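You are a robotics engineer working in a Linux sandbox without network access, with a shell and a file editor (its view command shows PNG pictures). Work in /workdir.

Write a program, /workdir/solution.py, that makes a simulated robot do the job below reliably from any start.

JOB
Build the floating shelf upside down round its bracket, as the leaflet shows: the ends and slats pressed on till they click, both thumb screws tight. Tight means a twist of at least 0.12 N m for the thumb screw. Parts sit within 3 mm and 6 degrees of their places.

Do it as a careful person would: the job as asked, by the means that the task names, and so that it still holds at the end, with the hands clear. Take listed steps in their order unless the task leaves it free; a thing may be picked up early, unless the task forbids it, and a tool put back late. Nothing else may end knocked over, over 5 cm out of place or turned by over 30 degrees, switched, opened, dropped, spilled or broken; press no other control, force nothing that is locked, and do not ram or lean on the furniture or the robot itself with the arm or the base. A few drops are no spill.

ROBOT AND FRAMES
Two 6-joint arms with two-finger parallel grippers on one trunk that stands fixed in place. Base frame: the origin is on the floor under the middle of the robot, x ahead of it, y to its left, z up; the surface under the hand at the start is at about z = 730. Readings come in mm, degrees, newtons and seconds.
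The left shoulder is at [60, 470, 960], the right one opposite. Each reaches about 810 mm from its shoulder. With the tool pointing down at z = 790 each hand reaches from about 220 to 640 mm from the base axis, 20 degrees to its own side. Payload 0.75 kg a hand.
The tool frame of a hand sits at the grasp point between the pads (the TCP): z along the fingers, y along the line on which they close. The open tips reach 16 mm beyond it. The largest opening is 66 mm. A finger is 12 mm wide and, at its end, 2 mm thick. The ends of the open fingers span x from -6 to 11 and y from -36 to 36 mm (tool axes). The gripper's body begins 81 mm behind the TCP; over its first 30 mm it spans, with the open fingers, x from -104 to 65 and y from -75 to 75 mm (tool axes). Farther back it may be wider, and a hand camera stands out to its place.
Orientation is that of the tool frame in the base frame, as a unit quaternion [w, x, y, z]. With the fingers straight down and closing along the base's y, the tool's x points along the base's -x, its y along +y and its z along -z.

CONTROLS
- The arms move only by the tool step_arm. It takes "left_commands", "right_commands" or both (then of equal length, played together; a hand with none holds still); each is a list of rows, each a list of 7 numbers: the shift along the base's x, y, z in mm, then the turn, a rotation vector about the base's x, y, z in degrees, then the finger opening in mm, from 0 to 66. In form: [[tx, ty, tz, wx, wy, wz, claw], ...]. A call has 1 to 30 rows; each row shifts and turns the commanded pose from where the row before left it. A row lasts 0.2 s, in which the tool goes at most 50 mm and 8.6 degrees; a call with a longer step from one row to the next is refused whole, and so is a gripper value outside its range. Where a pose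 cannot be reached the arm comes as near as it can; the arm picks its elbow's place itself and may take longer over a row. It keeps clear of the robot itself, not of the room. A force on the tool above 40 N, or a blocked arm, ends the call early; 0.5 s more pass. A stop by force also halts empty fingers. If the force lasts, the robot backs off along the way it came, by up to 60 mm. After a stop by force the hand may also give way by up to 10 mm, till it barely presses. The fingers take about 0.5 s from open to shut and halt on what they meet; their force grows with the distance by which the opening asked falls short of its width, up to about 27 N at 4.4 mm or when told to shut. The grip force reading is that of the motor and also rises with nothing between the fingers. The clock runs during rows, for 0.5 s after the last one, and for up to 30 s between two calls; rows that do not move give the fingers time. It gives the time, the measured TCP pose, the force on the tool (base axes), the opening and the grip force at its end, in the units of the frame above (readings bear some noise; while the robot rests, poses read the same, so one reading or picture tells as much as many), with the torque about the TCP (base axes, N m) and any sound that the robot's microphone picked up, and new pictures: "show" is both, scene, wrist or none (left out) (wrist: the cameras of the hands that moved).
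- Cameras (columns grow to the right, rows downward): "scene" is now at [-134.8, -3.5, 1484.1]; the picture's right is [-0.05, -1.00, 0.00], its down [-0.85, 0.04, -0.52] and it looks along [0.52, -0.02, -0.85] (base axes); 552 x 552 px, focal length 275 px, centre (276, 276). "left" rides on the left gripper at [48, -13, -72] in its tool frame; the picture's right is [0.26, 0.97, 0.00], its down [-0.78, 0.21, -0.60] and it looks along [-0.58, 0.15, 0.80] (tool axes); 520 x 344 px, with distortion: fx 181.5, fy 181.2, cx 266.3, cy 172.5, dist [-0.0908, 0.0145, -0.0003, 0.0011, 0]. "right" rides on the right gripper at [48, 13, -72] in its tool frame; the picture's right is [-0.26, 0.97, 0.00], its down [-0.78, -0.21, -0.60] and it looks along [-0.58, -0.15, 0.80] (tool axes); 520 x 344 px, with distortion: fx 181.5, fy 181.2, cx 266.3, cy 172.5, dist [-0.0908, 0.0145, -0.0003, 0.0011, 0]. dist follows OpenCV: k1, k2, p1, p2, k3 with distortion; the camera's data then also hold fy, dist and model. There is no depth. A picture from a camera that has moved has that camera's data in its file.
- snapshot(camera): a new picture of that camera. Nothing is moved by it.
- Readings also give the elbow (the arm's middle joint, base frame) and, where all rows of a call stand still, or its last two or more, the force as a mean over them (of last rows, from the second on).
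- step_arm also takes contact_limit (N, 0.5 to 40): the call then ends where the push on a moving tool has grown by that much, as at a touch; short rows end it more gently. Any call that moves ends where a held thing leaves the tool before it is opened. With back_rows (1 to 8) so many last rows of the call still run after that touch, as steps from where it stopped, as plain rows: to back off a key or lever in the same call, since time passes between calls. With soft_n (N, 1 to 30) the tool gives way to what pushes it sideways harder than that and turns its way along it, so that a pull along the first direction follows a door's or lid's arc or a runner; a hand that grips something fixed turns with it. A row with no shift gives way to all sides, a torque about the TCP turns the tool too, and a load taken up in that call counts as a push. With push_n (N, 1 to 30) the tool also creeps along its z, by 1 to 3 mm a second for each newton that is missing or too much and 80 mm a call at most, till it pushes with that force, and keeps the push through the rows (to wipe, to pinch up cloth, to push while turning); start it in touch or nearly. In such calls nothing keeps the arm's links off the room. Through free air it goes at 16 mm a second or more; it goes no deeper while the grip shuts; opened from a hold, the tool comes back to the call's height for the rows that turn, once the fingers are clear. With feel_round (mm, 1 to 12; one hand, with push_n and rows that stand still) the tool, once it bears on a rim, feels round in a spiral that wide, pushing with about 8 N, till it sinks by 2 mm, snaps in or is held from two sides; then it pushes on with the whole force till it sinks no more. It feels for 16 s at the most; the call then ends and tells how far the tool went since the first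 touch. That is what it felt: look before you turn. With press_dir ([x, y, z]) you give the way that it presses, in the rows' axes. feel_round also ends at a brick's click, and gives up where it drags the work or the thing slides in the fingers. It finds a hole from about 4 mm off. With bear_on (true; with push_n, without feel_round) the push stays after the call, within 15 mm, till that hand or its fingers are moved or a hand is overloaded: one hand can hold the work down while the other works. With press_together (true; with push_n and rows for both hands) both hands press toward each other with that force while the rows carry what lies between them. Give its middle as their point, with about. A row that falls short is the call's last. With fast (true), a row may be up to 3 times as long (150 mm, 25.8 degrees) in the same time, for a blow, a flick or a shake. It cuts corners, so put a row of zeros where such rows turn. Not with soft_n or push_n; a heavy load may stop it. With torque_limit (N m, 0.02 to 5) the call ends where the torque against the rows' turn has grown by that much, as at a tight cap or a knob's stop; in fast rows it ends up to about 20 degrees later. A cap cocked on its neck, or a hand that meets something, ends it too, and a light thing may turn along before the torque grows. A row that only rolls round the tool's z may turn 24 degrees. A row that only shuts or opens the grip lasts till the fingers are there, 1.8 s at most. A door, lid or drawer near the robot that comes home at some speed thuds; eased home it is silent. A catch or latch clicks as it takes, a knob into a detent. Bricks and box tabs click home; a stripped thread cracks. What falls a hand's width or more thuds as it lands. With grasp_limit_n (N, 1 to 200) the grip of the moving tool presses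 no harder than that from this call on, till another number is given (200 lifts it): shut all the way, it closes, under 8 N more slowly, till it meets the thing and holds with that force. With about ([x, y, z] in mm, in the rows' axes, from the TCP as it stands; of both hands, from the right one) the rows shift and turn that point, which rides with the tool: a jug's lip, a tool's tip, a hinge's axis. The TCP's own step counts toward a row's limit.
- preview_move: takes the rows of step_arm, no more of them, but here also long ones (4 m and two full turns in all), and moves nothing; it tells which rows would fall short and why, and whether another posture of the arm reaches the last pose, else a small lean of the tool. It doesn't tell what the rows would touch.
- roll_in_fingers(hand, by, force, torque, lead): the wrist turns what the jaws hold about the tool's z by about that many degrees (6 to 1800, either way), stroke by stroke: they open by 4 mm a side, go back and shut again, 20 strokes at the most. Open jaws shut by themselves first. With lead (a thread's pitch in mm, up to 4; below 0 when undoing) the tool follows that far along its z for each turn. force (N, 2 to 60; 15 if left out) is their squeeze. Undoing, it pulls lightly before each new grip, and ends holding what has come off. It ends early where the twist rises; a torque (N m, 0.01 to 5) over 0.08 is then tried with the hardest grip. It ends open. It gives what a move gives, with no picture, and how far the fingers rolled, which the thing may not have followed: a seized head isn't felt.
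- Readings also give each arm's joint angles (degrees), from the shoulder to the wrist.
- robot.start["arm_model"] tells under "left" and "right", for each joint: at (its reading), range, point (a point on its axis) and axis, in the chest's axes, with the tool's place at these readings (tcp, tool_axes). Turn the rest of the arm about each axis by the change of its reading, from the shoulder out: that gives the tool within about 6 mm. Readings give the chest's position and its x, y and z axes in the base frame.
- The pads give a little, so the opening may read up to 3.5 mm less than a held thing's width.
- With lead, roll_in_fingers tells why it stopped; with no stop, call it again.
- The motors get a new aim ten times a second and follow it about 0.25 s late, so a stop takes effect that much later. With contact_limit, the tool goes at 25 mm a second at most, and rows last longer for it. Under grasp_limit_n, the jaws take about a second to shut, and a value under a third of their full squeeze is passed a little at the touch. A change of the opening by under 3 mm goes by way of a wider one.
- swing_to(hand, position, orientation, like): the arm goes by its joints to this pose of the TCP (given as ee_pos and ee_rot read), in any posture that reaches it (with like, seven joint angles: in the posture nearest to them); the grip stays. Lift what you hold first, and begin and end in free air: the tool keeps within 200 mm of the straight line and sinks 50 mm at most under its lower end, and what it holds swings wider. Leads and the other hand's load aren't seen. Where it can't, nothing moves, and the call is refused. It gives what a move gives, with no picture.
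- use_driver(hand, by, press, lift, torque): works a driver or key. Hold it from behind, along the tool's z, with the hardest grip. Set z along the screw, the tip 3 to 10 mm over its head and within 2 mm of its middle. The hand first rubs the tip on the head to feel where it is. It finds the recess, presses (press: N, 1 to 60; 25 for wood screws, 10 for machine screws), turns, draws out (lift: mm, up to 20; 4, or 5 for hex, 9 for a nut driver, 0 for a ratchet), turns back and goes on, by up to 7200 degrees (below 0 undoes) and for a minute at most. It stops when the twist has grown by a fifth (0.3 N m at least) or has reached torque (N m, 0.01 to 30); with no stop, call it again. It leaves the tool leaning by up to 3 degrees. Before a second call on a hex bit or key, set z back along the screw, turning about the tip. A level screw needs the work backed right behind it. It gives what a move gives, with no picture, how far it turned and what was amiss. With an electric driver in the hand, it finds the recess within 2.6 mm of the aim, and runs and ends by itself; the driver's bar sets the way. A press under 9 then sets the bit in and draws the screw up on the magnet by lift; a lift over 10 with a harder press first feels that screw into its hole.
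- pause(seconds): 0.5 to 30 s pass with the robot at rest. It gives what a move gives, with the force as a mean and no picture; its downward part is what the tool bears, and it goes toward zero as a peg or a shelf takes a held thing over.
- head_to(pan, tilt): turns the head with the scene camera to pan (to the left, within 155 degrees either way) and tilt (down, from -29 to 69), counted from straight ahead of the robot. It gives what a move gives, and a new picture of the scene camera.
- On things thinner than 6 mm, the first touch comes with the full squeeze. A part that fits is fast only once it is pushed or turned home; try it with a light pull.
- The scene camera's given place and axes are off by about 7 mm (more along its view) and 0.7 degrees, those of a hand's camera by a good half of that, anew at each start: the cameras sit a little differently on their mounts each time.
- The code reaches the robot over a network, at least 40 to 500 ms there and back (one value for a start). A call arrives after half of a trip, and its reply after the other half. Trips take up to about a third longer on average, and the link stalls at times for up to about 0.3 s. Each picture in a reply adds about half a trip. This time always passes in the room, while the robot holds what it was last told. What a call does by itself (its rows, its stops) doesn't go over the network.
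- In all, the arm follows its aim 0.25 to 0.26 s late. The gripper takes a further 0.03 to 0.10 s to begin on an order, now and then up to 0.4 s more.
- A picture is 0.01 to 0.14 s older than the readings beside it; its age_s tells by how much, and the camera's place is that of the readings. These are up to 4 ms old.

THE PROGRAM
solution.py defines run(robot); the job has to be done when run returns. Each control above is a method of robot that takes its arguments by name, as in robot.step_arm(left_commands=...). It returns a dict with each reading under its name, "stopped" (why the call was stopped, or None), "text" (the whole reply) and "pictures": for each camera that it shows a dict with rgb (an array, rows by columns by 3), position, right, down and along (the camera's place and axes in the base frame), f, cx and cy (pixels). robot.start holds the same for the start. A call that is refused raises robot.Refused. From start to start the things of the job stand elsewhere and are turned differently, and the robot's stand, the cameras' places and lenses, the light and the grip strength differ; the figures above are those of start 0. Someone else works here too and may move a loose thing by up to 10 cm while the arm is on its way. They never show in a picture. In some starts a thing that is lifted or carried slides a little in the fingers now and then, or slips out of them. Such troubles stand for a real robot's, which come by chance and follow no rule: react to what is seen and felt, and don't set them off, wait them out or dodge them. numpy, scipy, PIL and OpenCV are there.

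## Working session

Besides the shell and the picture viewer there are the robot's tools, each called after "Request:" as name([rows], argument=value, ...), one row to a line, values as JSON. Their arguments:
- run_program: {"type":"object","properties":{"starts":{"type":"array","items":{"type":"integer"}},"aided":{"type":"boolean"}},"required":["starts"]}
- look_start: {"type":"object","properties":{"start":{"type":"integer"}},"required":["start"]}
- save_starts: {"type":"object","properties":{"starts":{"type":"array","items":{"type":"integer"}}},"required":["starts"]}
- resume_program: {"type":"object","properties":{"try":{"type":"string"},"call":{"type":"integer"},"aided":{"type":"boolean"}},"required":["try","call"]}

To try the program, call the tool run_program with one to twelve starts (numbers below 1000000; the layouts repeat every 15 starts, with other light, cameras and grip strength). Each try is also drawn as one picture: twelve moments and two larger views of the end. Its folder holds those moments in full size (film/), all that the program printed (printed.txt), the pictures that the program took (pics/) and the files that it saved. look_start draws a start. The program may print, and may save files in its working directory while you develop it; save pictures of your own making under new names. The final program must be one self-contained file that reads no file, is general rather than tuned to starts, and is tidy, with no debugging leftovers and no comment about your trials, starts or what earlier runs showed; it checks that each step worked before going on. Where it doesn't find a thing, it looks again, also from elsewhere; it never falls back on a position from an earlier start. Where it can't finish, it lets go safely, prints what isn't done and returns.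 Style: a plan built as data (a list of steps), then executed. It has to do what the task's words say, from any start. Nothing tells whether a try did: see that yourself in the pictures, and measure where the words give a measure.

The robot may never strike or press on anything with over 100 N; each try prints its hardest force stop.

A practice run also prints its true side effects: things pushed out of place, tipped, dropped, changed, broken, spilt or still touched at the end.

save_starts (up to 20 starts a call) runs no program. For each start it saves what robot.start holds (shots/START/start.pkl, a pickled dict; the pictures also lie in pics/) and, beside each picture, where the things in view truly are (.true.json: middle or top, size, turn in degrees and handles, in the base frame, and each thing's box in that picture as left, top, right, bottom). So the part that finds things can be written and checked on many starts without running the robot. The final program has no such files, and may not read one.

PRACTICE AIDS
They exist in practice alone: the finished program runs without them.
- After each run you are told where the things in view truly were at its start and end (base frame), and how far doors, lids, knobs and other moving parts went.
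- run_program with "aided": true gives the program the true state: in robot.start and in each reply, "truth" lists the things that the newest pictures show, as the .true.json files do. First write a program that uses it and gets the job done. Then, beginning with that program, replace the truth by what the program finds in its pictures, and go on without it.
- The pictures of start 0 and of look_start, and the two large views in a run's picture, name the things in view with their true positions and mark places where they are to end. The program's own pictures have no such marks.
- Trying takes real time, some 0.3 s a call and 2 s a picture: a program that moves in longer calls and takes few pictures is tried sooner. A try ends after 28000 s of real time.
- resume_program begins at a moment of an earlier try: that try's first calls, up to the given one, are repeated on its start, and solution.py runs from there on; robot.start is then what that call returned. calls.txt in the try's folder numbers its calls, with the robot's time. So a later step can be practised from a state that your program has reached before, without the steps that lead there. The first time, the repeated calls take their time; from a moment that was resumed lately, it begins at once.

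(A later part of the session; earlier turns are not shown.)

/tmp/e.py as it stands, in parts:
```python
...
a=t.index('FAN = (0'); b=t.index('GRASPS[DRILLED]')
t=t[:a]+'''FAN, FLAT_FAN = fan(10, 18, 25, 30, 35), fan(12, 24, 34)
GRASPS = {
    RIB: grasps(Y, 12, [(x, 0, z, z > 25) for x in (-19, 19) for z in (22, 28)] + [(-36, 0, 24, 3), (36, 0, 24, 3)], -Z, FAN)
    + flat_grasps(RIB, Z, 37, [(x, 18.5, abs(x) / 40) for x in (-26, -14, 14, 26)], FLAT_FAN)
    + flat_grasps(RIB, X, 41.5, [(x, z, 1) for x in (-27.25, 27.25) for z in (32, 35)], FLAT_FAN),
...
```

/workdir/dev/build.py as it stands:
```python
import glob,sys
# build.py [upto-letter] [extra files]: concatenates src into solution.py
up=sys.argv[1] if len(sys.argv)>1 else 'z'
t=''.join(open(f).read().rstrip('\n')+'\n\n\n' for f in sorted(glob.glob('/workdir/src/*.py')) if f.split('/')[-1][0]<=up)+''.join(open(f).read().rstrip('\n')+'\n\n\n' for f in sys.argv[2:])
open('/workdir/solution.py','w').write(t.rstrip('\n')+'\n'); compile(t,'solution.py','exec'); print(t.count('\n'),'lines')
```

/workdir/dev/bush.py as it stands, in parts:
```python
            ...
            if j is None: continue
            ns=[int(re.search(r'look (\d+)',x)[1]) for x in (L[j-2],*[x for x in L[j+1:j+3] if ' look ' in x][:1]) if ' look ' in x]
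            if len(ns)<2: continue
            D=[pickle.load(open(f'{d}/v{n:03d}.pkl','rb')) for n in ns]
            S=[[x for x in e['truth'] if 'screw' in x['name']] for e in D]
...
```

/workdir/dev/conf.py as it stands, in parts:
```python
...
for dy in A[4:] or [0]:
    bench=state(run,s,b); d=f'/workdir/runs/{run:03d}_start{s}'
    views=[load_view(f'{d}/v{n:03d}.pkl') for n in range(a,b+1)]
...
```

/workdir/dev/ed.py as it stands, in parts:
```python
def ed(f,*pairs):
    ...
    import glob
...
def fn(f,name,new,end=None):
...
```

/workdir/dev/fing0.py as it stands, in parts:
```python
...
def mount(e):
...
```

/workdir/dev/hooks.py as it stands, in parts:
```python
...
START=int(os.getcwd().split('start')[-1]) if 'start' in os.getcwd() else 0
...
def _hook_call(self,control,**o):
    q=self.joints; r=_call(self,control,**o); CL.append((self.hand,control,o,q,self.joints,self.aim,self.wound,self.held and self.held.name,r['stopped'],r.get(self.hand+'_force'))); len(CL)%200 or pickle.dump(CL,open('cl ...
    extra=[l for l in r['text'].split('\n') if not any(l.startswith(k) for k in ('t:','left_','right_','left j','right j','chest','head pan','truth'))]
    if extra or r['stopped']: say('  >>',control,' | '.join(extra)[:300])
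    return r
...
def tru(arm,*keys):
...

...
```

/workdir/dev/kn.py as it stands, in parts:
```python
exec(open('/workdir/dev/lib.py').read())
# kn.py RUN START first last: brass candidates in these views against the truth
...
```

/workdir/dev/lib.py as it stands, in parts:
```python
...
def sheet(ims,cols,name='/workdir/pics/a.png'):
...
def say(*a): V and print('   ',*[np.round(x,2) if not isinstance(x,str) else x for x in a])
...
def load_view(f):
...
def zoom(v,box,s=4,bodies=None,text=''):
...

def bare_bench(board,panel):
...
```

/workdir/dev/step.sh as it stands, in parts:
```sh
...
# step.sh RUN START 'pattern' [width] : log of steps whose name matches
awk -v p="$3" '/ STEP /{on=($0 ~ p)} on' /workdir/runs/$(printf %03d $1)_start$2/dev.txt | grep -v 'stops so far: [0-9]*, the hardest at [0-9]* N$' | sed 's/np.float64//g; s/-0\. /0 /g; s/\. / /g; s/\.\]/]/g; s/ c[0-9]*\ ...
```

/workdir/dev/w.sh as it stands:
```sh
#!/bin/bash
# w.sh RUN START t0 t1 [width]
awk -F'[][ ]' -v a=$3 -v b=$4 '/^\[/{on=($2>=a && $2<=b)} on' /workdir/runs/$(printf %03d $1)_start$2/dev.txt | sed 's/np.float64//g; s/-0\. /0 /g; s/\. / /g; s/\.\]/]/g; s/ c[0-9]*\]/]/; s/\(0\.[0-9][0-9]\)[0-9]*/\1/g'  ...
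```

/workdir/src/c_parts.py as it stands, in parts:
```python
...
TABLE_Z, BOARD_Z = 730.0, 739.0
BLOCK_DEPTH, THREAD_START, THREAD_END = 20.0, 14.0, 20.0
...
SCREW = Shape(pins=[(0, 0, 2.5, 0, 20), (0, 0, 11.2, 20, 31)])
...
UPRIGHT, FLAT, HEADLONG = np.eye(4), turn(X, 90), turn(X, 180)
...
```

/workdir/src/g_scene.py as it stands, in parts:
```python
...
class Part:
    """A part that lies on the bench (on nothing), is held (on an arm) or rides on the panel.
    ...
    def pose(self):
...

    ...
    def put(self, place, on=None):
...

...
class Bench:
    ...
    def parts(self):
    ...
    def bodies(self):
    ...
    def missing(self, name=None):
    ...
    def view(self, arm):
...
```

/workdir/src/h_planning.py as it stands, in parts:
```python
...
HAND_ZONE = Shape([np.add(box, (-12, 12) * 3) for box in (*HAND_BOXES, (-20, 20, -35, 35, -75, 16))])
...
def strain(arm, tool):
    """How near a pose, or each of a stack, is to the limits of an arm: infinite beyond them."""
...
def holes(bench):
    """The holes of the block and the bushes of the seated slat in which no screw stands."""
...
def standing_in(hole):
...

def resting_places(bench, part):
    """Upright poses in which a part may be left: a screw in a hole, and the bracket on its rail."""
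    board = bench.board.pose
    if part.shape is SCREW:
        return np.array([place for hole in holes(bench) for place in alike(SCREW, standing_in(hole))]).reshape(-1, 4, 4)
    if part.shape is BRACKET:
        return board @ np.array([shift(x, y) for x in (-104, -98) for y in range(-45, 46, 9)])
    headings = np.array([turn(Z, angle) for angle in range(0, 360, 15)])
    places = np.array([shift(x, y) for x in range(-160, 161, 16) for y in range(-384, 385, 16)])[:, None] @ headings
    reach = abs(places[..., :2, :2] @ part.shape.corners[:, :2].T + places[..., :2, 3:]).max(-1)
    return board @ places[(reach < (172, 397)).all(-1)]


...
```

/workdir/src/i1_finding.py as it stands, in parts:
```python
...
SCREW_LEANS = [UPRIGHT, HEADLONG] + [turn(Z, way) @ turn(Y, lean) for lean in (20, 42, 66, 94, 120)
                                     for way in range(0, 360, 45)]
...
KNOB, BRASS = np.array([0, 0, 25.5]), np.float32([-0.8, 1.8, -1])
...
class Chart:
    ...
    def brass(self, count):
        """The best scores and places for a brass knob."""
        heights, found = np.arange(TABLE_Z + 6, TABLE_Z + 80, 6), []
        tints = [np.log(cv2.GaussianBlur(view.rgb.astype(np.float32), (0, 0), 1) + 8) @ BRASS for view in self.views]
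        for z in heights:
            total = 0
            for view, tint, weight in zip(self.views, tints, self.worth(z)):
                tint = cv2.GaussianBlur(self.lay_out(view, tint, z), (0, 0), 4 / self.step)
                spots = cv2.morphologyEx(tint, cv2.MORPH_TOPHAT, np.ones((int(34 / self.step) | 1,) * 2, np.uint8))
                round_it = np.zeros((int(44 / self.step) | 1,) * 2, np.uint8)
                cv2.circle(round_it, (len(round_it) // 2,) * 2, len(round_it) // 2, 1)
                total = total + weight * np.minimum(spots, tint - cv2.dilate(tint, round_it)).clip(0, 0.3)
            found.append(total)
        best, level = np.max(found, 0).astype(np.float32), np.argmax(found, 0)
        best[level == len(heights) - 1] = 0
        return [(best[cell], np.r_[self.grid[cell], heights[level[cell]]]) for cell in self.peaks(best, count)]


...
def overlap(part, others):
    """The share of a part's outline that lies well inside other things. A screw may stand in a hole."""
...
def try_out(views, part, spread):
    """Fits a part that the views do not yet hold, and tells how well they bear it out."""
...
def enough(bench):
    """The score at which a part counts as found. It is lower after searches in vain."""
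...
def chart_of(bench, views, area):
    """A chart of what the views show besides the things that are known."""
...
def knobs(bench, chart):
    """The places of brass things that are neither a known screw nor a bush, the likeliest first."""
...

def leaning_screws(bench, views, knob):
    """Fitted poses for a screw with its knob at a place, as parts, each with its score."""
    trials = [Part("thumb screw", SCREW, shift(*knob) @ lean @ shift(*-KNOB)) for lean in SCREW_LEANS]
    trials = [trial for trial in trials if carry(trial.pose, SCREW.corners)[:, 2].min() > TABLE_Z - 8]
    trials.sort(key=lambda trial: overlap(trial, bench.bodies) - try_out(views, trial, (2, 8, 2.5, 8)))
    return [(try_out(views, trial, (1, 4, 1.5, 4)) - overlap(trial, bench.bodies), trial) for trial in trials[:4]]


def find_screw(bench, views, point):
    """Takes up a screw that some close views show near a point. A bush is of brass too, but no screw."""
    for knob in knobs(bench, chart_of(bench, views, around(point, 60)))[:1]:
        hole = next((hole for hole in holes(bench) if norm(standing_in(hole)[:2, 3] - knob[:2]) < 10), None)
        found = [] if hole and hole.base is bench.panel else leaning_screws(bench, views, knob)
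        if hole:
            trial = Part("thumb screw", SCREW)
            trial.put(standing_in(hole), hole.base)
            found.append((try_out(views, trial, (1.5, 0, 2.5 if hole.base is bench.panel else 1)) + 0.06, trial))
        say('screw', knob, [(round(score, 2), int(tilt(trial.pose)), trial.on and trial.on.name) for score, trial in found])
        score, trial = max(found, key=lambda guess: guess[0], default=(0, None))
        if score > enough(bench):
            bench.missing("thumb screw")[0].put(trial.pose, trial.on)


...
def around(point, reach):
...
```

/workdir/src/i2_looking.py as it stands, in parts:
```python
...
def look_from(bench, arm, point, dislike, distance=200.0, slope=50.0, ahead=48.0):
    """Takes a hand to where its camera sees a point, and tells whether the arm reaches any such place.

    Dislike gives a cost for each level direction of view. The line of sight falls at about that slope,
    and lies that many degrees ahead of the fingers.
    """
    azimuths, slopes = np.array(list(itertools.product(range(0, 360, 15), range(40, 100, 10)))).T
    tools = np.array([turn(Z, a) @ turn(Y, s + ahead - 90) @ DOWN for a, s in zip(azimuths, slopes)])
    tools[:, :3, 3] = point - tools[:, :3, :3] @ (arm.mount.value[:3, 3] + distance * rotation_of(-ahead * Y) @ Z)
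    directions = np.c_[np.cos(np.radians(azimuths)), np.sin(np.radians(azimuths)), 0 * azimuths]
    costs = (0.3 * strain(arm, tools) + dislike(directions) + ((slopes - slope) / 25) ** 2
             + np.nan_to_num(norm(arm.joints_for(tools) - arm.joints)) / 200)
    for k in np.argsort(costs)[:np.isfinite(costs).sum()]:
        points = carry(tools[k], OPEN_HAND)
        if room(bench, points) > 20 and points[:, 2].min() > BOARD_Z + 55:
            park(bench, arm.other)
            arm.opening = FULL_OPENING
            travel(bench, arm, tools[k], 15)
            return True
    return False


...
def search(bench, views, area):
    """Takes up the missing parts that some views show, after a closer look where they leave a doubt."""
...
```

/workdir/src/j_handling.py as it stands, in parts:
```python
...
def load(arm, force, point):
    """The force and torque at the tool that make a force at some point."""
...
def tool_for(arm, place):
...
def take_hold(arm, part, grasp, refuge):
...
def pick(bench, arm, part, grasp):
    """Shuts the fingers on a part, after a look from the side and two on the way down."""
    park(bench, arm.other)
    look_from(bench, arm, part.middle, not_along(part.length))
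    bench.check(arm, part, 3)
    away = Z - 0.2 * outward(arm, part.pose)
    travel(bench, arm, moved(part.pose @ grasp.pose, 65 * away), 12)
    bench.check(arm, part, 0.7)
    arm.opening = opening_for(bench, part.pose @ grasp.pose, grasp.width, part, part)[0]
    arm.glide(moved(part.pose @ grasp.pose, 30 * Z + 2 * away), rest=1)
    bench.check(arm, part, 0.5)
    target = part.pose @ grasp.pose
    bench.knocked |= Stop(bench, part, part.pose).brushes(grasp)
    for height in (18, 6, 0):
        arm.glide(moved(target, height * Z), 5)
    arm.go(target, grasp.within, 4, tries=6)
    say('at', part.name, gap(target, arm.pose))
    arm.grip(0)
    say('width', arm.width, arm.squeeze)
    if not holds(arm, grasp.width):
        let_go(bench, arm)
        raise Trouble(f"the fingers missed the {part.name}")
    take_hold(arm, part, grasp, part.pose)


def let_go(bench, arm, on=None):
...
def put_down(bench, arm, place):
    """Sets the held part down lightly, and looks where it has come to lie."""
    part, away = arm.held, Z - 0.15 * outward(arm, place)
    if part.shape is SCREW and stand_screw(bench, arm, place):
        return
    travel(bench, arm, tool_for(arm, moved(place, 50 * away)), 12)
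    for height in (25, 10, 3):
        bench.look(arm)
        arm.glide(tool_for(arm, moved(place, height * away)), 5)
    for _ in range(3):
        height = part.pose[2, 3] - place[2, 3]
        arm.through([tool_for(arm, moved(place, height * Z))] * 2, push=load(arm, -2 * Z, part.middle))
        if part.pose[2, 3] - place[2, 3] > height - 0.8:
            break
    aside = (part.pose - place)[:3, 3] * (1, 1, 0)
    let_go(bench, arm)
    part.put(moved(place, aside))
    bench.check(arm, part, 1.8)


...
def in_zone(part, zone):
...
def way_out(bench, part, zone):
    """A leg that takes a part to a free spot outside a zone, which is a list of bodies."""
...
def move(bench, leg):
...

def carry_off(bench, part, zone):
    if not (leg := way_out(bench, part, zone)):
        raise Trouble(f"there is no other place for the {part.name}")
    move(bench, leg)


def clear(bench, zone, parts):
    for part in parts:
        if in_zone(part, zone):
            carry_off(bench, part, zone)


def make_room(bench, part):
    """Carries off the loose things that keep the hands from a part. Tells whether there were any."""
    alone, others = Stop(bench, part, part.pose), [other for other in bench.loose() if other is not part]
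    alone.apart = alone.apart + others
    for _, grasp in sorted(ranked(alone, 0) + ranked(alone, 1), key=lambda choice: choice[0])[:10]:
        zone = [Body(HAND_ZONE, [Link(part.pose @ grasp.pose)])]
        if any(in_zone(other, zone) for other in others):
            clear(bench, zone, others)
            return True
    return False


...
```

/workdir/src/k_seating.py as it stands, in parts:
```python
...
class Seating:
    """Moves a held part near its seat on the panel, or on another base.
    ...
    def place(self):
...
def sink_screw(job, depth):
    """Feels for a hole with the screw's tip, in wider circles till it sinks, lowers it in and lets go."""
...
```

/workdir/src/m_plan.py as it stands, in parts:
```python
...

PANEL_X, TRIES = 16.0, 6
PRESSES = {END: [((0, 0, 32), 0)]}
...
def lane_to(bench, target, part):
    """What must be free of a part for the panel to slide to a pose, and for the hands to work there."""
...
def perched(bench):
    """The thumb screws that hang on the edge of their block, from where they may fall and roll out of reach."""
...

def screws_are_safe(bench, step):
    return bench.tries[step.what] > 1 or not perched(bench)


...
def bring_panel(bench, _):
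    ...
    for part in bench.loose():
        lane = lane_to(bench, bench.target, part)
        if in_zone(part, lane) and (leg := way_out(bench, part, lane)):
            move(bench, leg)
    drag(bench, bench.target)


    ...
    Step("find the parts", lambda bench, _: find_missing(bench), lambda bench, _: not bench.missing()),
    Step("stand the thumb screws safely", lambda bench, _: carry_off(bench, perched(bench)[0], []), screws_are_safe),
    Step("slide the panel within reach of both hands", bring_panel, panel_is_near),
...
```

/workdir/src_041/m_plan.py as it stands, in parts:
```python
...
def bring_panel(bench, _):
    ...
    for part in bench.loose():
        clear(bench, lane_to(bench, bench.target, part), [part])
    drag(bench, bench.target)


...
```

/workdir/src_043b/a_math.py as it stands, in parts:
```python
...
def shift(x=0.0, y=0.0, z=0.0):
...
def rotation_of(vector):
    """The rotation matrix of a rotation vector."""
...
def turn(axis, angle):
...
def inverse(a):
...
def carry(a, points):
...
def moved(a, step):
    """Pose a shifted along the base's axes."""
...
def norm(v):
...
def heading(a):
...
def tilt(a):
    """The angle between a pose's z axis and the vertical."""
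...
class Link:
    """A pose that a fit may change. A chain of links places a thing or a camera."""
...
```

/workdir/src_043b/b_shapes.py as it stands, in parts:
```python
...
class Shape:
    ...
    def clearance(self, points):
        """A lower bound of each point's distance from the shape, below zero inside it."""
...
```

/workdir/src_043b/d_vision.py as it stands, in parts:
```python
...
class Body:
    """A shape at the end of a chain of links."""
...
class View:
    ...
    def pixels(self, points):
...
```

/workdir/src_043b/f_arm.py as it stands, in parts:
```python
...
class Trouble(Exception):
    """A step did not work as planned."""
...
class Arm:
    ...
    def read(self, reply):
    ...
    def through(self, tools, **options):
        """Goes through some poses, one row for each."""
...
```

```bash
cd /workdir; dev/w.sh 44 1008 1748 1850 210 | cut -c1-210 | head -60; grep -iE 'thumb|screw' runs/044_start1008/*.txt | grep -v dev.txt | head
```

```text
[1748]  >> step_arm stops so far: 1, the hardest at 45 N
[1748]  look 255 r 0.2s [0 -0.1 -0.2 0 0.1 0] P0.00/0 B0.70/478 panel:0.00/0[0 -0.6 0 0 0 0.4] E[-22.4 6.6 0] t0.0/0
[1748] STEP put the right thumb screw in
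[1748] LEG thumb screw 5.97 left Stop [0 -1 38 83 144 -11] [444.43 86.16 773] 5.37
[1757]  >> step_arm stops so far: 1, the hardest at 45 N
[1760]  >> step_arm stops so far: 1, the hardest at 45 N
[1760]  look 256 l 0.1s [0 -0.2 -0.3 0 -0.1 0.1] P0.56/135 B0.86/155 thumb screw:0.82/31[1.1 -0.3 0.1 -2.5 -0.7 0.5] E[-19 6.9 0.3] t4.0/0
[1763]  >> step_arm stops so far: 1, the hardest at 45 N
[1763]  look 257 l 0.2s [0.4 -0.3 -0.2 0 0 0] P0.63/105 B0.54/234 thumb screw:0.82/35[-0.4 0.1 -0.1 0 0.1 0] E[-19.2 7.3 0.2] t3.9/0
[1765]  >> step_arm stops so far: 1, the hardest at 45 N
[1765]  look 258 l 0.1s [-0.1 0.2 -0.1 0 -0.1 -0] P0.66/97 B0.54/165 thumb screw:0.80/44[-0.3 -0.2 0 -0.1 0 0] E[-19.6 7.3 0.2] t3.9/0
[1767]  >> step_arm stops so far: 1, the hardest at 45 N
[1769]  >> step_arm stops so far: 1, the hardest at 45 N
[1770]  >> step_arm stops so far: 1, the hardest at 45 N
[1770] at thumb screw [-1.36 0.9 0.11 -0.08 -0.07 0.35]
[1771]  >> step_arm stops so far: 1, the hardest at 45 N
[1771] width 20.90 33.20
[1774]  >> step_arm stops so far: 1, the hardest at 45 N
[1774]  look 259 l 0.2s [0.3 -0.2 -0.1 0 0.1 0] P0.70/96 B0.55/166 thumb screw:0.85/42[0.2 0 0.3 -0.1 0.1 -0] E[-20.9 7.5 -0.3] t4.0/1
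[1777]  >> step_arm stops so far: 1, the hardest at 45 N
[1777]  look 260 l 0.3s [0.6 -0.4 -0.1 -0.1 0 -0.1] P0.67/184 B0.51/266 panel:0.67/184[0 0.3 0 0 0 0.1] E[-22.7 6.6 0] t0.0/0 thumb screw:0.86/43[0.1 -0.1 0 -0.3 -0.1 0] E[-22 6.5 -0.5] t0.4/3
[1780]  >> step_arm stops so far: 1, the hardest at 45 N
[1780]  look 261 l 0.3s [0.5 0 0.1 -0.1 0 -0] P0.67/184 B0.55/268 panel:0.67/184[0 0.6 0 0 0 0] E[-22.8 7.2 0] t0.0/0 thumb screw:0.88/44[0.1 -0.1 0.1 -0.3 -0.2 -0] E[-22 6.8 -0.1] t0.5/3
[1782]  >> step_arm stops so far: 1, the hardest at 45 N
[1782]  look 262 l 0.2s [0.2 0.1 -0.1 -0.1 0 0] P0.67/184 B0.54/267 panel:0.67/184[-0.2 0.1 0 0 0 -0.1] E[-23 7.3 0] t0.0/0 thumb screw:0.87/45[0 0 0.1 0 -0.1 0] E[-22.2 7.9 -0.7] t0.3/2
[1784]  >> step_arm stops so far: 1, the hardest at 45 N
[1784] hover [0 0 3] [0.75 -0.15 2.46]
[1786]  >> step_arm stops so far: 1, the hardest at 45 N
[1786]  bear [0 0] 1.50 [0.7 0.4 0.5 -0.1 -0.1 0] t(468,80,803)y-139t2 t(660,238,743)y7t42
[1788]  >> step_arm stops so far: 1, the hardest at 45 N
[1788]  bear [0 0] 1.50 [-0.6 -0.1 -2.7 0.1 0.3 0] t(467,81,800)y-139t2 t(660,238,743)y7t42
[1790]  >> step_arm stops so far: 1, the hardest at 45 N
[1790]  bear [0 0] 1.50 [-0.1 -0.9 -7.3 0.3 0.3 0.1] t(467,81,796)y-139t2 t(660,238,743)y7t42
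[1791]  >> step_arm stops so far: 1, the hardest at 45 N
[1791]  look 263 l 0.2s [0.2 0.1 0.4 -0.1 0 -0] P0.71/184 B0.51/231 thumb screw:0.92/39[0.1 0 0 -0.1 -0.3 -0] E[-21.7 6.8 -0.7] t0.5/2
[1793]  >> step_arm stops so far: 1, the hardest at 45 N
[1794]  >> step_arm stops so far: 1, the hardest at 45 N
[1795]  >> step_arm stops so far: 1, the hardest at 45 N
[1795]  bear (0, 0) 1 [-0.5 0.1 -14.5 -0.1 0 0.1] t(467,80,789)y-139t0 t(660,238,743)y7t42
[1798]  >> step_arm stops so far: 1, the hardest at 45 N
[1800]  >> step_arm stops so far: 1, the hardest at 45 N
[1801]  >> step_arm stops so far: 1, the hardest at 45 N
[1801]  look 264 l 0.2s [0.6 -0.1 -0.2 0.1 -0.2 -0] P0.65/194 B0.62/251 panel:0.65/194[-0.4 0.4 0 0 0 0.2] E[-23.4 7.5 0] t0.0/0
[1801]  look 265 l 0.1s [-0.2 0.1 -0.5 0 -0.1 -0] P0.65/193 B0.60/253 thumb screw:0.78/42[0.1 0 0.8 1.3 0.4 0] E[-22.3 7.7 -1.7] t1.3/0
[1801] FINAL thumb screw [0.1 -0.01 0.8 1.27 0.38 0] high 1.05 ((0.77), 42)
[1801] LEG thumb screw 3.02 right Stop [-2 -3 38 -73 126 25] [461.59 -131.28 787] 34.48
[1807]  >> step_arm stops so far: 1, the hardest at 45 N
[1811]  >> step_arm stops so far: 1, the hardest at 45 N
[1811]  look 266 r 0.2s [-0.3 0.6 1.1 0 -0.1 0] P0.48/279 B0.64/264 thumb screw:0.82/26[-0.5 -0.9 1 0.9 -1.1 -0.4] E[-22.7 5.8 -0.8] t2.3/0
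[1814]  >> step_arm stops so far: 1, the hardest at 45 N
[1814]  look 267 r 0.1s [0 0 0.3 0.1 0 0] P0.80/146 B0.82/132 thumb screw:0.72/41[0 0.9 0.1 0 -0.1 -0] E[-22.6 6.4 -0.6] t2.3/0
[1816]  >> step_arm stops so far: 1, the hardest at 45 N
[1816]  look 268 r 0.1s [-0.2 0.2 0.1 0 0 0.1] P0.77/142 B0.78/113 thumb screw:0.69/47[-0.2 0.2 0.1 0 0 0] E[-22.8 6.4 -0.5] t2.3/0
[1818]  >> step_arm stops so far: 1, the hardest at 45 N
[1819]  >> step_arm stops so far: 1, the hardest at 45 N
[1821]  >> step_arm stops so far: 1, the hardest at 45 N
[1822]  >> step_arm stops so far: 1, the hardest at 45 N
[1822] at thumb screw [-0.49 0.57 0 0.01 0 0.15]
[1823]  >> step_arm stops so far: 1, the hardest at 45 N
[1823] width 21.10 32.90
runs/044_start1008/printed.txt:Could not put the right thumb screw in: the right arm was stopped: stopped in row 3 (right hand): the arm was blocked; the commanded pose is now the measured one
runs/044_start1008/printed.txt:Could not put the right thumb screw in: the right arm was stopped: stopped in row 3 (right hand): the arm was blocked; the commanded pose is now the measured one
runs/044_start1008/printed.txt:Could not tighten the right thumb screw: the thumb screw did not get tight
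runs/044_start1008/printed.txt:Could not tighten the right thumb screw: the thumb screw did not get tight
runs/044_start1008/printed.txt:Could not tighten the right thumb screw: the thumb screw did not get tight
runs/044_start1008/printed.txt:Could not tighten the right thumb screw: the thumb screw did not get tight
runs/044_start1008/printed.txt:Could not tighten the right thumb screw: the fingers missed the thumb screw
runs/044_start1008/printed.txt:Could not tighten the right thumb screw: the thumb screw did not get tight
runs/044_start1008/printed.txt:Not done: tighten the right thumb screw; put the left thumb screw in; tighten the left thumb screw
```

```bash
cd /workdir; dev/w.sh 44 1008 1822 1960 230 | grep -v 'stops so far: ., the hardest at 45 N$' | cut -c1-230 | head -40; for r in 41 43 44; do for d in runs/0${r}_start*; do n=$(grep -c 'LEG thumb' $d/dev.txt); [ $n -gt 2 ] && echo $d $n $(grep 'LEG thumb' $d/dev.txt | awk '{print $7,$8}' | tr '\n' ','); done; done
```

```text
[1822] at thumb screw [-0.49 0.57 0 0.01 0 0.15]
[1823] width 21.10 32.90
[1825]  look 269 r 0.2s [0.1 -0.5 0.3 -0.1 -0.1 0.2] P0.24/150 B0.74/119 thumb screw:0.53/34[0.2 0.3 0.3 0 -0.3 0] E[-22.8 5.1 -0.7] t3.0/0
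[1827]  >> step_arm stops so far: 2, the hardest at 45 N | stopped in row 3 (right hand): the arm was blocked; the commanded pose is now the measured one
[1827] TROUBLE put the right thumb screw in the right arm was stopped: stopped in row 3 (right hand): the arm was blocked; the commanded pose is now the measured one 
[1834]  look 270 r 0.1s [0.3 0.2 0.3 0 0 0.1] P0.32/166 B0.80/128 thumb screw:0.54/40[1.6 2.9 -0.6 6.3 -3.6 -0.1] E[-22.6 6.5 -0.9] t3.6/2
[1836]  look 271 r 0.3s [-0.1 -0.1 0.1 0.1 0 0.1] P0.33/155 B0.64/137 panel:0.33/155[2.1 0.2 0 0 0 -2.5] E[-18.1 3.5 -37] t0.0/13 thumb screw:0.47/47[0.7 1.1 -1.5 4.3 -2 -0.1] E[-21.6 5 -0.4] t4.9/13
[1836] TROUBLE2 the right arm does not reach 
[1848] STEP make sure of the panel's place
[1855]  look 272 r 0.1s [0 -0.3 -0.4 -0.1 0.1 -0] P0.20/82 B0.66/352  ABS:thum1
[1860]  look 273 r 0.1s [0.2 -0.5 -0.1 0 0 -0.1] P0.57/204 B0.64/372  ABS:thum1
[1864]  look 274 r 0.1s [-0.1 0.5 -0.5 0 0.1 0] P0.32/120 B0.64/208  ABS:thum2
[1864] confirm [0.29 0.31 0.33 0.34 0.38 0.37 0.68 0.67 0.27 0.24 0.27 0.19 0.17]
[1864] ABSENT thumb screw
[1864] STEP make sure of the panel's place
[1873]  look 275 r 0.1s [0.6 -0.3 0 0 0 -0.1] P0.75/212 B0.64/342 
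[1876]  look 276 r 0.1s [0 0.2 0.3 0.1 0 0] P0.80/211 B0.62/381 
[1879]  look 277 r 0.2s [-0.4 0.4 -0.9 0 0.2 0.2] P0.84/117 B0.76/205 
[1879] confirm [0.27 0.31 0.32 0.36 0.35 0.38 0.67 0.32 0.27 0.3 0.28 0.21 0.23]
[1879] STEP find the parts
[1890]  look 278 l 0.1s [0.6 -0.3 -0.5 0 0 -0.1] P0.79/167 B0.65/253 
[1895]  look 279 l 0.1s [0.3 0 -0.8 0.1 0 0] P0.78/68 B0.65/283 
[1902]  look 280 l 0.1s [0.1 -0.4 -0.6 0.1 0 -0] P0.61/132 B0.53/244 
[1906]  look 281 l 0.1s [0.1 -0.4 -0.5 -0.1 0 -0.1] P0.51/193 B0.62/202 
[1910]  look 282 l 0.1s [0.1 -0.2 -0.4 0.2 0 -0.1] P0.75/169 B0.64/219 
[1918]  look 283 l 0.1s [-0.1 0.2 -0.2 0.2 0.1 -0.2] P0.71/152 B0.63/269 
[1918] screw [439.81 98.48 802] [((0.74), 0, 'panel')]
[1918] STEP put the right thumb screw in
[1918] LEG thumb screw 3.02 right Stop [2 -2 38 -146 60 50] [462.04 -120.38 787] -144.29
[1931]  look 284 r 0.2s [-0.1 0.8 -0.3 0.2 -0.2 0.2] P0.80/266 B0.71/285 thumb screw:0.76/25[-0.2 -0.2 0 0 0 -0.3] E[-22.1 5 -1.2] t0.0/0
[1934]  look 285 r 0.1s [0.3 -0.3 0.3 0.1 0 0.1] P0.80/158 B0.90/120 thumb screw:0.68/40[-0.4 0.1 0 0 0 0] E[-21.3 6 -1.2] t0.0/0
[1936]  look 286 r 0.1s [-0.1 0 0 0 0 0] P0.77/151 B0.85/71 thumb screw:0.67/48[0.3 -0.1 0 0 0 0] E[-21.3 5.7 -1.2] t0.0/0
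[1942] at thumb screw [-0.05 0.39 -0.02 -0.01 0.01 0.37]
[1943] width 21.30 33.10
[1945]  look 287 r 0.1s [0.1 -0.3 0.4 0 0 0] P0.37/188 B0.73/87 thumb screw:0.63/34[-0.4 0.5 0.5 0.5 0.5 -0] E[-22 6.1 -1.1] t4.8/0
[1947]  >> step_arm stops so far: 3, the hardest at 45 N | stopped in row 3 (right hand): the arm was blocked; the commanded pose is now the measured one
[1947] TROUBLE put the right thumb screw in the right arm was stopped: stopped in row 3 (right hand): the arm was blocked; the commanded pose is now the measured one 
[1953]  look 288 r 0.2s [0.4 -0.2 0.6 0 -0.1 0.1] P0.23/207 B0.66/98 thumb screw:0.54/43[-2.1 2.3 0.1 5.5 5.9 0.1] E[-21.2 5.7 -0.9] t1.6/3
[1959]  look 289 r 0.2s [-0.3 -0.1 -0.5 0.1 0 -0] P0.82/155 B0.81/119 panel:0.82/155[-3.1 0.9 0 0 0 -0.7] E[-19 -18.3 0] t0.0/0 thumb screw:0.40/51[-0.4 0.3 -0.9 2.3 2.4 0.1] E[-21.3 3 0.2] t3.7/16
[1959] TROUBLE2 the right arm does not reach 
runs/041_start32 4 left Stop,left Stop,left Stop,left Stop,
runs/041_start37 4 left Stop,left Stop,left Stop,left Stop,
runs/041_start38 5 left Stop,left Stop,left Stop,left Stop,right Stop,
runs/041_start40 3 right Passing,left Stop,right Passing,
runs/041_start42 3 left Stop,left Stop,left Stop,
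runs/041_start43 6 left Stop,left Stop,left Stop,right Stop,left Stop,left Stop,
runs/041_start44 7 left Stop,left Stop,left Stop,left Stop,left Stop,left Stop,left Stop,
runs/043_start37 3 left Stop,right Stop,left Stop,
runs/043_start41 3 right Passing,right Passing,left Stop,
runs/043_start47 7 left Stop,left Stop,left Stop,left Stop,left Stop,left Stop,left Stop,
runs/043_start48 4 left Stop,left Stop,left Stop,left Stop,
runs/044_start1008 4 left Stop,right Stop,right Stop,right Stop,
runs/044_start1014 4 left Stop,right Stop,left Stop,right Passing,
runs/044_start19 3 left Stop,right Passing,left Stop,
runs/044_start38 4 left Stop,left Stop,left Stop,right Stop,
runs/044_start45 3 left Stop,left Stop,left Stop,
runs/044_start51 3 left Stop,right Stop,left Stop,
runs/044_start59 4 left Stop,left Stop,left Stop,left Stop,
```

```bash
cd /workdir; cp -r src src_044; cat > /tmp/e1.py <<'E'
exec(open('/workdir/dev/ed.py').read())
fn('j_','clear','''
def clear(bench, zone, parts):
    """Carries off those of some parts that lie in a zone and can be moved. Tells whether there were any."""
    count = 0
    for part in parts:
        if in_zone(part, zone) and (leg := way_out(bench, part, zone)):
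            move(bench, leg)
            count += 1
    return count > 0
''')
ed('j_','''def carry_off(bench, part, zone):
    if not (leg := way_out(bench, part, zone)):
        raise Trouble(f"there is no other place for the {part.name}")
    move(bench, leg)


''','',
'''        zone = [Body(HAND_ZONE, [Link(part.pose @ grasp.pose)])]
        if any(in_zone(other, zone) for other in others):
            clear(bench, zone, others)
            return True
    return False
''','''        if clear(bench, [Body(HAND_ZONE, [Link(part.pose @ grasp.pose)])], others):
            return True
    return False
''',
'''    take_hold(arm, part, grasp, part.pose)

''','''    in_bush = part.shape is SCREW and part.on is bench.panel
    take_hold(arm, part, grasp, part.pose)
    if in_bush:
        back_out(arm)


def back_out(arm):
    """Turns the held screw back while it is raised a little, for the thread of its bush may have caught it."""
    screw = arm.held
    tools = [tool_for(arm, screw.pose @ shift(z=angle / 15) @ turn(Z, angle)) for angle in range(3, 37, 3)]
    if tools := list(itertools.takewhile(lambda tool: strain(arm, tool) < np.inf, tools)):
        arm.through(tools, rest=1)
    say('back out', len(tools), tru(arm, 'screw', 'panel'))

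''')
ed('m_','''def screws_are_safe(bench, step):''','''def secure_screw(bench, _):
    if not (leg := way_out(bench, perched(bench)[0], [])):
        raise Trouble("there is no other place for the thumb screw")
    move(bench, leg)


def screws_are_safe(bench, step):''',
'lambda bench, _: carry_off(bench, perched(bench)[0], []), screws_are_safe','secure_screw, screws_are_safe',
'''        lane = lane_to(bench, bench.target, part)
        if in_zone(part, lane) and (leg := way_out(bench, part, lane)):
            move(bench, leg)
''','''        clear(bench, lane_to(bench, bench.target, part), [part])
''','PANEL_X, TRIES = 16.0, 6','PANEL_X, TRIES = 16.0, 8')
ed('h_','''def resting_places(bench, part):''','''def hole_near(bench, point):
    return next((hole for hole in holes(bench) if norm(standing_in(hole)[:2, 3] - point[:2]) < 10), None)


def resting_places(bench, part):''')
fn('k_','stand_screw','''
def stand_screw(bench, arm, hole, place):
    """Stands the held screw in a bush or in the block, turned as in a pose."""
    seat = hole.place @ turn(Z, heading(inverse(standing_in(hole)) @ place))
    sink_screw(Seating(bench, arm, seat, hole.base), min(hole.depth + 2, BLOCK_DEPTH - 1))
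''')
ed('j_','''    if part.shape is SCREW and stand_screw(bench, arm, place):
        return
''','''    if part.shape is SCREW and (hole := hole_near(bench, place[:3, 3])):
        stand_screw(bench, arm, hole, place)
        return
''')
fn('i1','leaning_screws','''
def misplaced(bench, screw):
    """How much speaks against a pose of a screw, which passes through things only at a hole."""
    shank = carry(screw.pose, np.outer(range(5, 20), Z))
    deepest = min(body.shape.clearance(carry(inverse(body.pose), shank)).min() for body in bench.bodies)
    return overlap(screw, bench.bodies) + 0.25 * (deepest < -1.5 and not hole_near(bench, shank[0]))


def screw_guesses(bench, views, knob):
    """Fitted poses for a screw with its knob at a place, as parts, each with its score.

    It is likeliest to stand in a hole, and else to stand upright. A bush is of brass too, but lies lower.
    """
    trials = [Part("thumb screw", SCREW, shift(*knob) @ lean @ shift(*-KNOB)) for lean in [UPRIGHT, *SCREW_LEANS]]
    upright, hole = trials.pop(0), hole_near(bench, knob)
    if hole:
        sunk = Part("thumb screw", SCREW)
        sunk.put(standing_in(hole), hole.base)
        yield try_out(views, sunk, (1.5, 0, 2.5 if hole.base is bench.panel else 1)) + 0.1, sunk
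        if hole.base is bench.panel and knob[2] < standing_in(hole)[2, 3] + hole.depth + 6:
            return
    yield try_out(views, upright, (2.5, 0, 4)) + 0.05 - misplaced(bench, upright), upright
    trials = [trial for trial in trials if carry(trial.pose, SCREW.corners)[:, 2].min() > TABLE_Z - 8]
    trials.sort(key=lambda trial: -try_out(views, trial, (2, 8, 2.5, 8)) + misplaced(bench, trial))
    for trial in trials[:4]:
        yield try_out(views, trial, (1, 4, 1.5, 4)) - misplaced(bench, trial), trial
''')
fn('i1','find_screw','''
def find_screw(bench, views, point):
    """Takes up a screw that some close views show near a point."""
    for knob in knobs(bench, chart_of(bench, views, around(point, 60)))[:1]:
        found = list(screw_guesses(bench, views, knob))
        say('screw', knob, [(round(float(score), 2), int(tilt(trial.pose)), trial.on and trial.on.name) for score, trial in found])
        score, guess = max(found, key=lambda guess: guess[0])
        if score > max(enough(bench), 0.47):
            bench.missing("thumb screw")[0].put(guess.pose, guess.on)
''')
ed('i1','np.arange(TABLE_Z + 6, TABLE_Z + 80, 6)','np.arange(TABLE_Z + 6, TABLE_Z + 92, 6)')
ed('i2','''    Dislike gives a cost for each level direction of view. The line of sight falls at about that slope,
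    and lies that many degrees ahead of the fingers.
    """
    azimuths, slopes = np.array(list(itertools.product(range(0, 360, 15), range(40, 100, 10)))).T
''','''    Dislike gives a cost for each level direction of view. The line of sight falls at about that slope,
    and lies that many degrees ahead of the fingers. It is longer than that distance only if it must be.
    """
    azimuths, slopes, longer = np.array(list(itertools.product(range(0, 360, 15), range(40, 100, 10), (0, 50)))).T
''','''    tools[:, :3, 3] = point - tools[:, :3, :3] @ (arm.mount.value[:3, 3] + distance * rotation_of(-ahead * Y) @ Z)
''','''    sights = arm.mount.value[:3, 3] + np.outer(distance + longer, rotation_of(-ahead * Y) @ Z)
    tools[:, :3, 3] = point - np.einsum("nij,nj->ni", tools[:, :3, :3], sights)
''','''((slopes - slope) / 25) ** 2
''','''((slopes - slope) / 25) ** 2 + longer / 8
''')
E
python /tmp/e1.py; cat > dev/scr.py <<'E'
exec(open('/workdir/dev/lib.py').read())
# scr.py RUN START...: replays each screw search of these tries
import re
run=int(sys.argv[1])
for s in [int(a) for a in sys.argv[2:] if a[0]!='-']:
    d=f'runs/{run:03d}_start{s}'; L=open(d+'/dev.txt').read().split('\n'); looks=[]; cnt=0
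    for l in L:
        if m:=re.search(r' look (\d+) ',l): looks.append(int(m[1]))
        if m:=re.search(r'\] screw \[([^\]]*)\]',l):
            old=max(float(x) for x in re.findall(r'float64\((-?[\d.]+)\)',l))
            if old<0.39 and 'panel' not in l: continue
            cnt+=1
            if cnt>8: break
            views=[load_view(f'{d}/v{n:03d}.pkl') for n in looks[-3:]]; last=views[-1]
            bench=bare_bench(last.d['board'],last.parts[0].pose); bench.block.put(last.d['block'])
            for p,(n,P,on) in zip(last.parts[1:],last.d['parts'][1:]):
                q=bench.missing(p.name)[0]; q.put(p.pose,bench.panel if on=='panel' else None); q.fast=on=='panel'
            point=np.array(m[1].split(),float)
            for knob in knobs(bench,chart_of(bench,views,around(point,60)))[:1]:
                f=list(screw_guesses(bench,views,knob)); sc,g=max(f,key=lambda x:x[0])
                T=min([x for v in views for x in v.d['truth'] if 'screw' in x['name']] or [dict(centre=[0,0,0],tilt=0)],key=lambda x:norm(g.middle-x['centre']))
                print(s,looks[-1],knob.round(),'old',old,[(round(float(a),2),int(tilt(b.pose))) for a,b in f[:4]],'E',(g.middle-T['centre']).round(),T['tilt'])
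E
export OMP_NUM_THREADS=1 OPENBLAS_NUM_THREADS=1; (timeout 500 python dev/scr.py 44 19 45 56 1014 51 > /tmp/s1.txt 2>&1 &) ; timeout 500 python dev/scr.py 44 1008 59 38 43 1002 61; sleep 20; cat /tmp/s1.txt
```

```text
1008 22 [431. 186. 766.] old 0.7 [(0.71, 0), (0.69, 8), (0.7, 6), (0.69, 6)] E [-21.   6.   0.] 0
1008 25 [631. 244. 754.] old 0.66 [(0.49, 0), (0.67, 38), (0.66, 39), (0.59, 42)] E [-19.   5.  -1.] 42
1008 283 [440.  98. 802.] old 0.74 [(0.78, 0), (0.73, 0), (0.7, 2), (0.69, 2)] E [-21.   6.  -1.] 0
1008 301 [436. 124. 790.] old 0.21 [(0.25, 0)] E [-28.  86.  -9.] 180
1008 304 [441.  44. 796.] old 0.74 [(0.49, 0), (0.73, 178), (0.48, 4), (0.49, 4)] E [-22.   6.  -1.] 180
59 22 [384. 106. 766.] old 0.78 [(0.81, 0), (0.76, 5), (0.76, 6), (0.76, 6)] E [-17. -10.   0.] 0
59 28 [536. 201. 760.] old 0.73 [(0.41, 0), (0.55, 35), (0.53, 27), (0.51, 37)] E [-11. -15.   2.] 11
38 22 [653. 171. 766.] old 0.77 [(0.79, 0), (0.77, 5), (0.77, 4), (0.77, 5)] E [12. -8. -1.] 6
38 25 [460. -84. 766.] old 0.73 [(0.79, 0), (0.73, 5), (0.73, 5), (0.73, 5)] E [10. -6. -1.] 0
38 153 [ 755. -284.  754.] old 0.45 [(0.36, 0), (0.43, 84), (0.39, 45), (0.39, 75)] E [ 315. -216.    4.] 0
38 259 [ 764. -402.  760.] old 0.39 [(0.28, 0), (0.37, 106), (0.39, 13), (0.41, 46)] E [ 151. -555.  -15.] 0
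38 315 [ 765. -401.  760.] old 0.4 [(0.36, 0), (0.4, 103), (0.39, 12), (0.39, 66)] E [ 160. -552.    2.] 0
38 526 [470. -86. 784.] old 0.26 [(0.3, 0)] E [ 15. 211.  10.] 0
38 532 [ 765. -404.  760.] old 0.42 [(0.3, 0), (0.37, 25), (0.33, 21), (0.37, 35)] E [ 312. -102.  -40.] 0
38 563 [470. -86. 784.] old 0.22 [(0.26, 0)] E [ 15. 209.  10.] 0
43 22 [593. 154. 766.] old 0.65 [(0.65, 0), (0.65, 4), (0.64, 8), (0.65, 4)] E [-12.   7.   1.] 0
43 25 [623. 307. 766.] old 0.61 [(0.66, 0), (0.6, 4), (0.6, 3), (0.6, 5)] E [-14.   7.  -0.] 0
1002 22 [503. 345. 766.] old 0.64 [(0.68, 0), (0.64, 4), (0.64, 5), (0.63, 2)] E [ 3. -3. -0.] 0
1002 25 [581. 340. 766.] old 0.68 [(0.72, 0), (0.68, 3), (0.67, 4), (0.68, 4)] E [ 3. -3. -0.] 0
61 25 [512. 423. 766.] old 0.75 [(0.78, 0), (0.73, 4), (0.74, 5), (0.74, 5)] E [ -2. -15.  -0.] 0
61 28 [407. 220. 766.] old 0.71 [(0.74, 0), (0.71, 6), (0.7, 7), (0.7, 6)] E [ -7. -13.  -0.] 0
19 22 [516. 229. 766.] old 0.7 [(0.76, 0), (0.7, 9), (0.7, 9), (0.68, 7)] E [-5.  3.  1.] 0
19 25 [654. 244. 754.] old 0.61 [(0.66, 0), (0.6, 4), (0.61, 5), (0.6, 4)] E [-3.  0.  1.] 0
19 191 [466.  85. 784.] old 0.25 [(0.29, 0)] E [ -50. -125.   40.] 96
19 197 [508. 202. 748.] old 0.59 [(0.25, 0), (0.6, 97), (0.45, 75), (0.42, 170)] E [-6.  3.  0.] 96
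45 25 [441. 347. 766.] old 0.7 [(0.74, 0), (0.7, 6), (0.71, 5), (0.7, 5)] E [ 6. -2. -0.] 0
45 28 [418. -38. 766.] old 0.75 [(0.79, 0), (0.75, 3), (0.73, 7), (0.74, 2)] E [ 2. -2.  1.] 0
56 28 [554. 180. 772.] old 0.66 [(0.69, 0), (0.68, 0), (0.63, 5), (0.65, 5)] E [-13. -17.   0.] 0
56 37 [ 661. -195.  748.] old 0.4 [(0.37, 0), (0.39, 88), (0.39, 114), (0.38, 51)] E [  93. -396.    2.] 0
56 56 [ 654. -195.  754.] old 0.41 [(0.31, 0), (0.41, 47), (0.41, 87), (0.39, 112)] E [  96. -397.    1.] 0
56 68 [539. 192. 808.] old 0.41 [(0.41, 0), (0.36, 31), (0.32, 25), (0.33, 16)] E [-29.  -4.  34.] 0
56 84 [ 661. -195.  748.] old 0.44 [(0.35, 0), (0.45, 84), (0.41, 47), (0.42, 82)] E [ 100. -397.   -3.] 0
56 100 [ 656. -195.  754.] old 0.4 [(0.38, 0), (0.4, 86), (0.4, 87), (0.37, 105)] E [  97. -382.    2.] 0
56 122 [636. 235. 736.] old 0.68 [(0.66, 0), (0.68, 178), (0.52, 53), (0.48, 68)] E [-13. -18.   1.] 180
1014 22 [594. 186. 760.] old 0.68 [(0.68, 0), (0.63, 2), (0.64, 2), (0.64, 3)] E [-13.   3.   0.] 0
1014 25 [594. 186. 760.] old 0.68 [(0.66, 0), (0.67, 6), (0.65, 5), (0.65, 2)] E [-11.   3.   0.] 0
1014 153 [397.  48. 790.] old 0.27 [(0.31, 0)] E [ -7. 218.  -9.] 0
1014 156 [ 675. -240.  760.] old 0.39 [(0.37, 0), (0.39, 44), (0.36, 28), (0.38, 48)] E [274. -79. -60.] 0
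1014 159 [397.  45. 784.] old 0.2 [(0.24, 0)] E [ -7. 214. -10.] 0
1014 162 [397.  48. 784.] old 0.24 [(0.28, 0)] E [ -6. 216. -11.] 0
1014 165 [ 385. -165.  814.] old 0.44 [(0.74, 0), (0.69, 2), (0.7, 3), (0.71, 2)] E [-15.   2.  -1.] 0
1014 168 [397.  48. 784.] old 0.21 [(0.25, 0)] E [ -7. 218. -12.] 0
51 25 [484. 294. 766.] old 0.69 [(0.73, 0), (0.69, 4), (0.68, 4), (0.68, 5)] E [ 5. -1. -1.] 0
51 28 [549. 239. 766.] old 0.68 [(0.7, 0), (0.67, 4), (0.67, 4), (0.68, 5)] E [ 4. -3. -0.] 0
```

```bash
cd /workdir; cat > /tmp/e2.py <<'E'
exec(open('/workdir/dev/ed.py').read())
fn('i1','misplaced','''
def misplaced(bench, screw):
    """How much speaks against a pose of a screw, whose shank goes only into a bush or the block."""
    shank = carry(screw.pose, np.outer(range(5, 20), Z))
    depths = [body.shape.clearance(carry(inverse(body.pose), shank)) for body in bench.bodies if body is not bench.block]
    pierces = np.min([shank[:, 2] - TABLE_Z, *depths]) < -1.5 and not hole_near(bench, shank[0])
    return overlap(screw, bench.bodies) + 0.25 * pierces
''')
E
python /tmp/e2.py; export OMP_NUM_THREADS=1 OPENBLAS_NUM_THREADS=1; (timeout 500 python dev/scr.py 44 56 59 > /tmp/s1.txt 2>&1 &) ; timeout 300 python dev/dry.py 1 6 8 13 | cut -c1-250; sleep 5; cat /tmp/s1.txt
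cat >> dev/hooks.py <<'E'

# ---- practice only: starts 2000..2999 turn a screw into its bush's thread before it is backed out
if 2000<=START<3000:
    _back=back_out
    def back_out(arm):
        tools=[tool_for(arm,arm.held.pose@turn(Z,-a)) for a in (3,6,9,9)]
        if all(strain(arm,t)<np.inf for t in tools): arm.through(tools,push=load(arm,-1*Z,arm.held.middle))
        say('TWISTED',tru(arm,'screw','panel')); _back(arm)
E
sed -i "s/if extra or r\['stopped'\]: say/extra=[l for l in extra if not l.startswith('stops so far')]\n    if extra or r['stopped']: say/" dev/hooks.py; python dev/build.py z dev/hooks.py
```

```text
1 24s r:L2>(-112,0) t:L4>(144,295) DRAG-30:3 r:R1 r:L1 r:L1 s:L2 e:L5>(-112,16) e:R1 e:L1 b:L2 p:R4 d:R2 t:L2 t:L2
6 28s DRAG35:4 r:L5>(-112,32) r:R1 r:L5>(-112,32) r:R1 r:L2 s:L5 e:L6>(-112,16) e:R1 e:L1 b:R2 p:R3 d:R2 t:L5>(-16,144) t:R2 t:L1
8 46s t:L5>(144,355) t:L6>(144,295) DRAG-30:3 r:L5>(-96,176) r:R1 r:L5>(-112,176) r:R1 r:L5>(-160,304) r:R2 s:R5 e:L4>(-112,240) e:R1 e:L3 b:R2 p:R1 d:R1 t:L8>(-15,79) t:R1 t:L5
13 24s s:L5>(32,272) DRAG55:4 r:R1 r:L7 r:L2 s:L5 e:L6>(-96,192) e:R2 e:L1 b:R2 p:R4 d:R2 t:L7>(-16,164) t:R2 t:L2
56 28 [554. 180. 772.] old 0.66 [(0.69, 0), (0.68, 0), (0.63, 5), (0.65, 5)] E [-13. -17.   0.] 0
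56 37 [ 661. -195.  748.] old 0.4 [(0.37, 0), (0.39, 88), (0.39, 114), (0.38, 51)] E [  93. -396.    2.] 0
56 56 [ 654. -195.  754.] old 0.41 [(0.31, 0), (0.41, 47), (0.41, 87), (0.39, 112)] E [  96. -397.    1.] 0
56 68 [539. 192. 808.] old 0.41 [(0.41, 0), (0.36, 31), (0.32, 25), (0.33, 16)] E [-29.  -4.  34.] 0
56 84 [ 661. -195.  748.] old 0.44 [(0.35, 0), (0.45, 84), (0.41, 47), (0.42, 82)] E [ 100. -397.   -3.] 0
56 100 [ 656. -195.  754.] old 0.4 [(0.38, 0), (0.4, 86), (0.4, 87), (0.37, 105)] E [  97. -382.    2.] 0
56 122 [636. 235. 736.] old 0.68 [(0.41, 0), (0.68, 178), (0.48, 68), (0.45, 65)] E [-13. -18.   1.] 180
59 22 [384. 106. 766.] old 0.78 [(0.81, 0), (0.76, 5), (0.76, 6), (0.76, 6)] E [-17. -10.   0.] 0
59 28 [536. 201. 760.] old 0.73 [(0.41, 0), (0.55, 35), (0.53, 27), (0.51, 37)] E [-11. -15.   2.] 11
2899 lines
```

```bash
cd /workdir; export OMP_NUM_THREADS=1 OPENBLAS_NUM_THREADS=1; grep '] screw' runs/044_start59/dev.txt | sed 's/np.float64//g'; cat > /tmp/d.py <<'E'
exec(open('/workdir/dev/lib.py').read())
d='runs/044_start59'
views=[load_view(f'{d}/v{n:03d}.pkl') for n in (26,27,28)]; last=views[-1]
bench=bare_bench(last.d['board'],last.parts[0].pose); bench.block.put(last.d['block'])
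for p in last.parts[1:]: bench.missing(p.name)[0].put(p.pose)
print([x for x in last.d['truth'] if 'screw' in x['name']])
knob=knobs(bench,chart_of(bench,views,around(np.array([536,201.]),60)))[0]
t=Part('thumb screw',SCREW,shift(*knob-KNOB)); print(try_out(views,t,(2,8,2.5,8)),try_out(views,t,(1,4,1.5,4)),t.middle,tilt(t.pose),overlap(t,bench.bodies),misplaced(bench,t))
shank = carry(t.pose, np.outer(range(5, 20), Z)); print(shank[[0,-1]])
for b in bench.bodies: print(b.name,b.shape.clearance(carry(inverse(b.pose),shank)).min().round(1),end='; ')
for v in views: v.bodies.append(t)
sheet([zoom(v,tuple(np.r_[v.pixels(t.middle)-50,v.pixels(t.middle)+50].clip(0).astype(int)),4) for v in views],3)
E
python /tmp/d.py
```

```text
[101 c64] screw [383.88 106.04 766.] [((0.77), 5, None), ((0.77), 5, None), ((0.78), 5, None), ((0.76), 6, None)]
[139 c79] screw [536.38 201.04 760.] [((0.55), 35, None), ((0.54), 26, None), ((0.73), 11, None), ((0.4), 13, None)]
[{'name': 'thumb screw', 'centre': [554.0, 210.0, 757.0], 'size': [23.0, 23.0, 31.0], 'yaw': -107.0, 'tilt': 11, 'foot_top_z': [739.0, 775.0]}, {'name': 'thumb screw', 'centre': [399.0, 115.0, 754.0], 'size': [23.0, 23.0, 31.0], 'yaw': 2.0, 'tilt': 0, 'foot_top_z': [739.0, 770.0]}]
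0.37259589950062516 0.3953490881552581 [536.87 200.   750.7 ] 2.1671342935614843 0.0 0.0
[[536.61 200.3  740.21]
 [536.96 199.9  754.2 ]]
board 1.2; block 4.7; panel 90.0; rib 303.1; rib 180.5; rib 140.3; spar 39.1; end 148.4; end 142.6; bracket 179.7; plain slat 570.5; drilled slat 479.6; thumb screw 161.6; 
```

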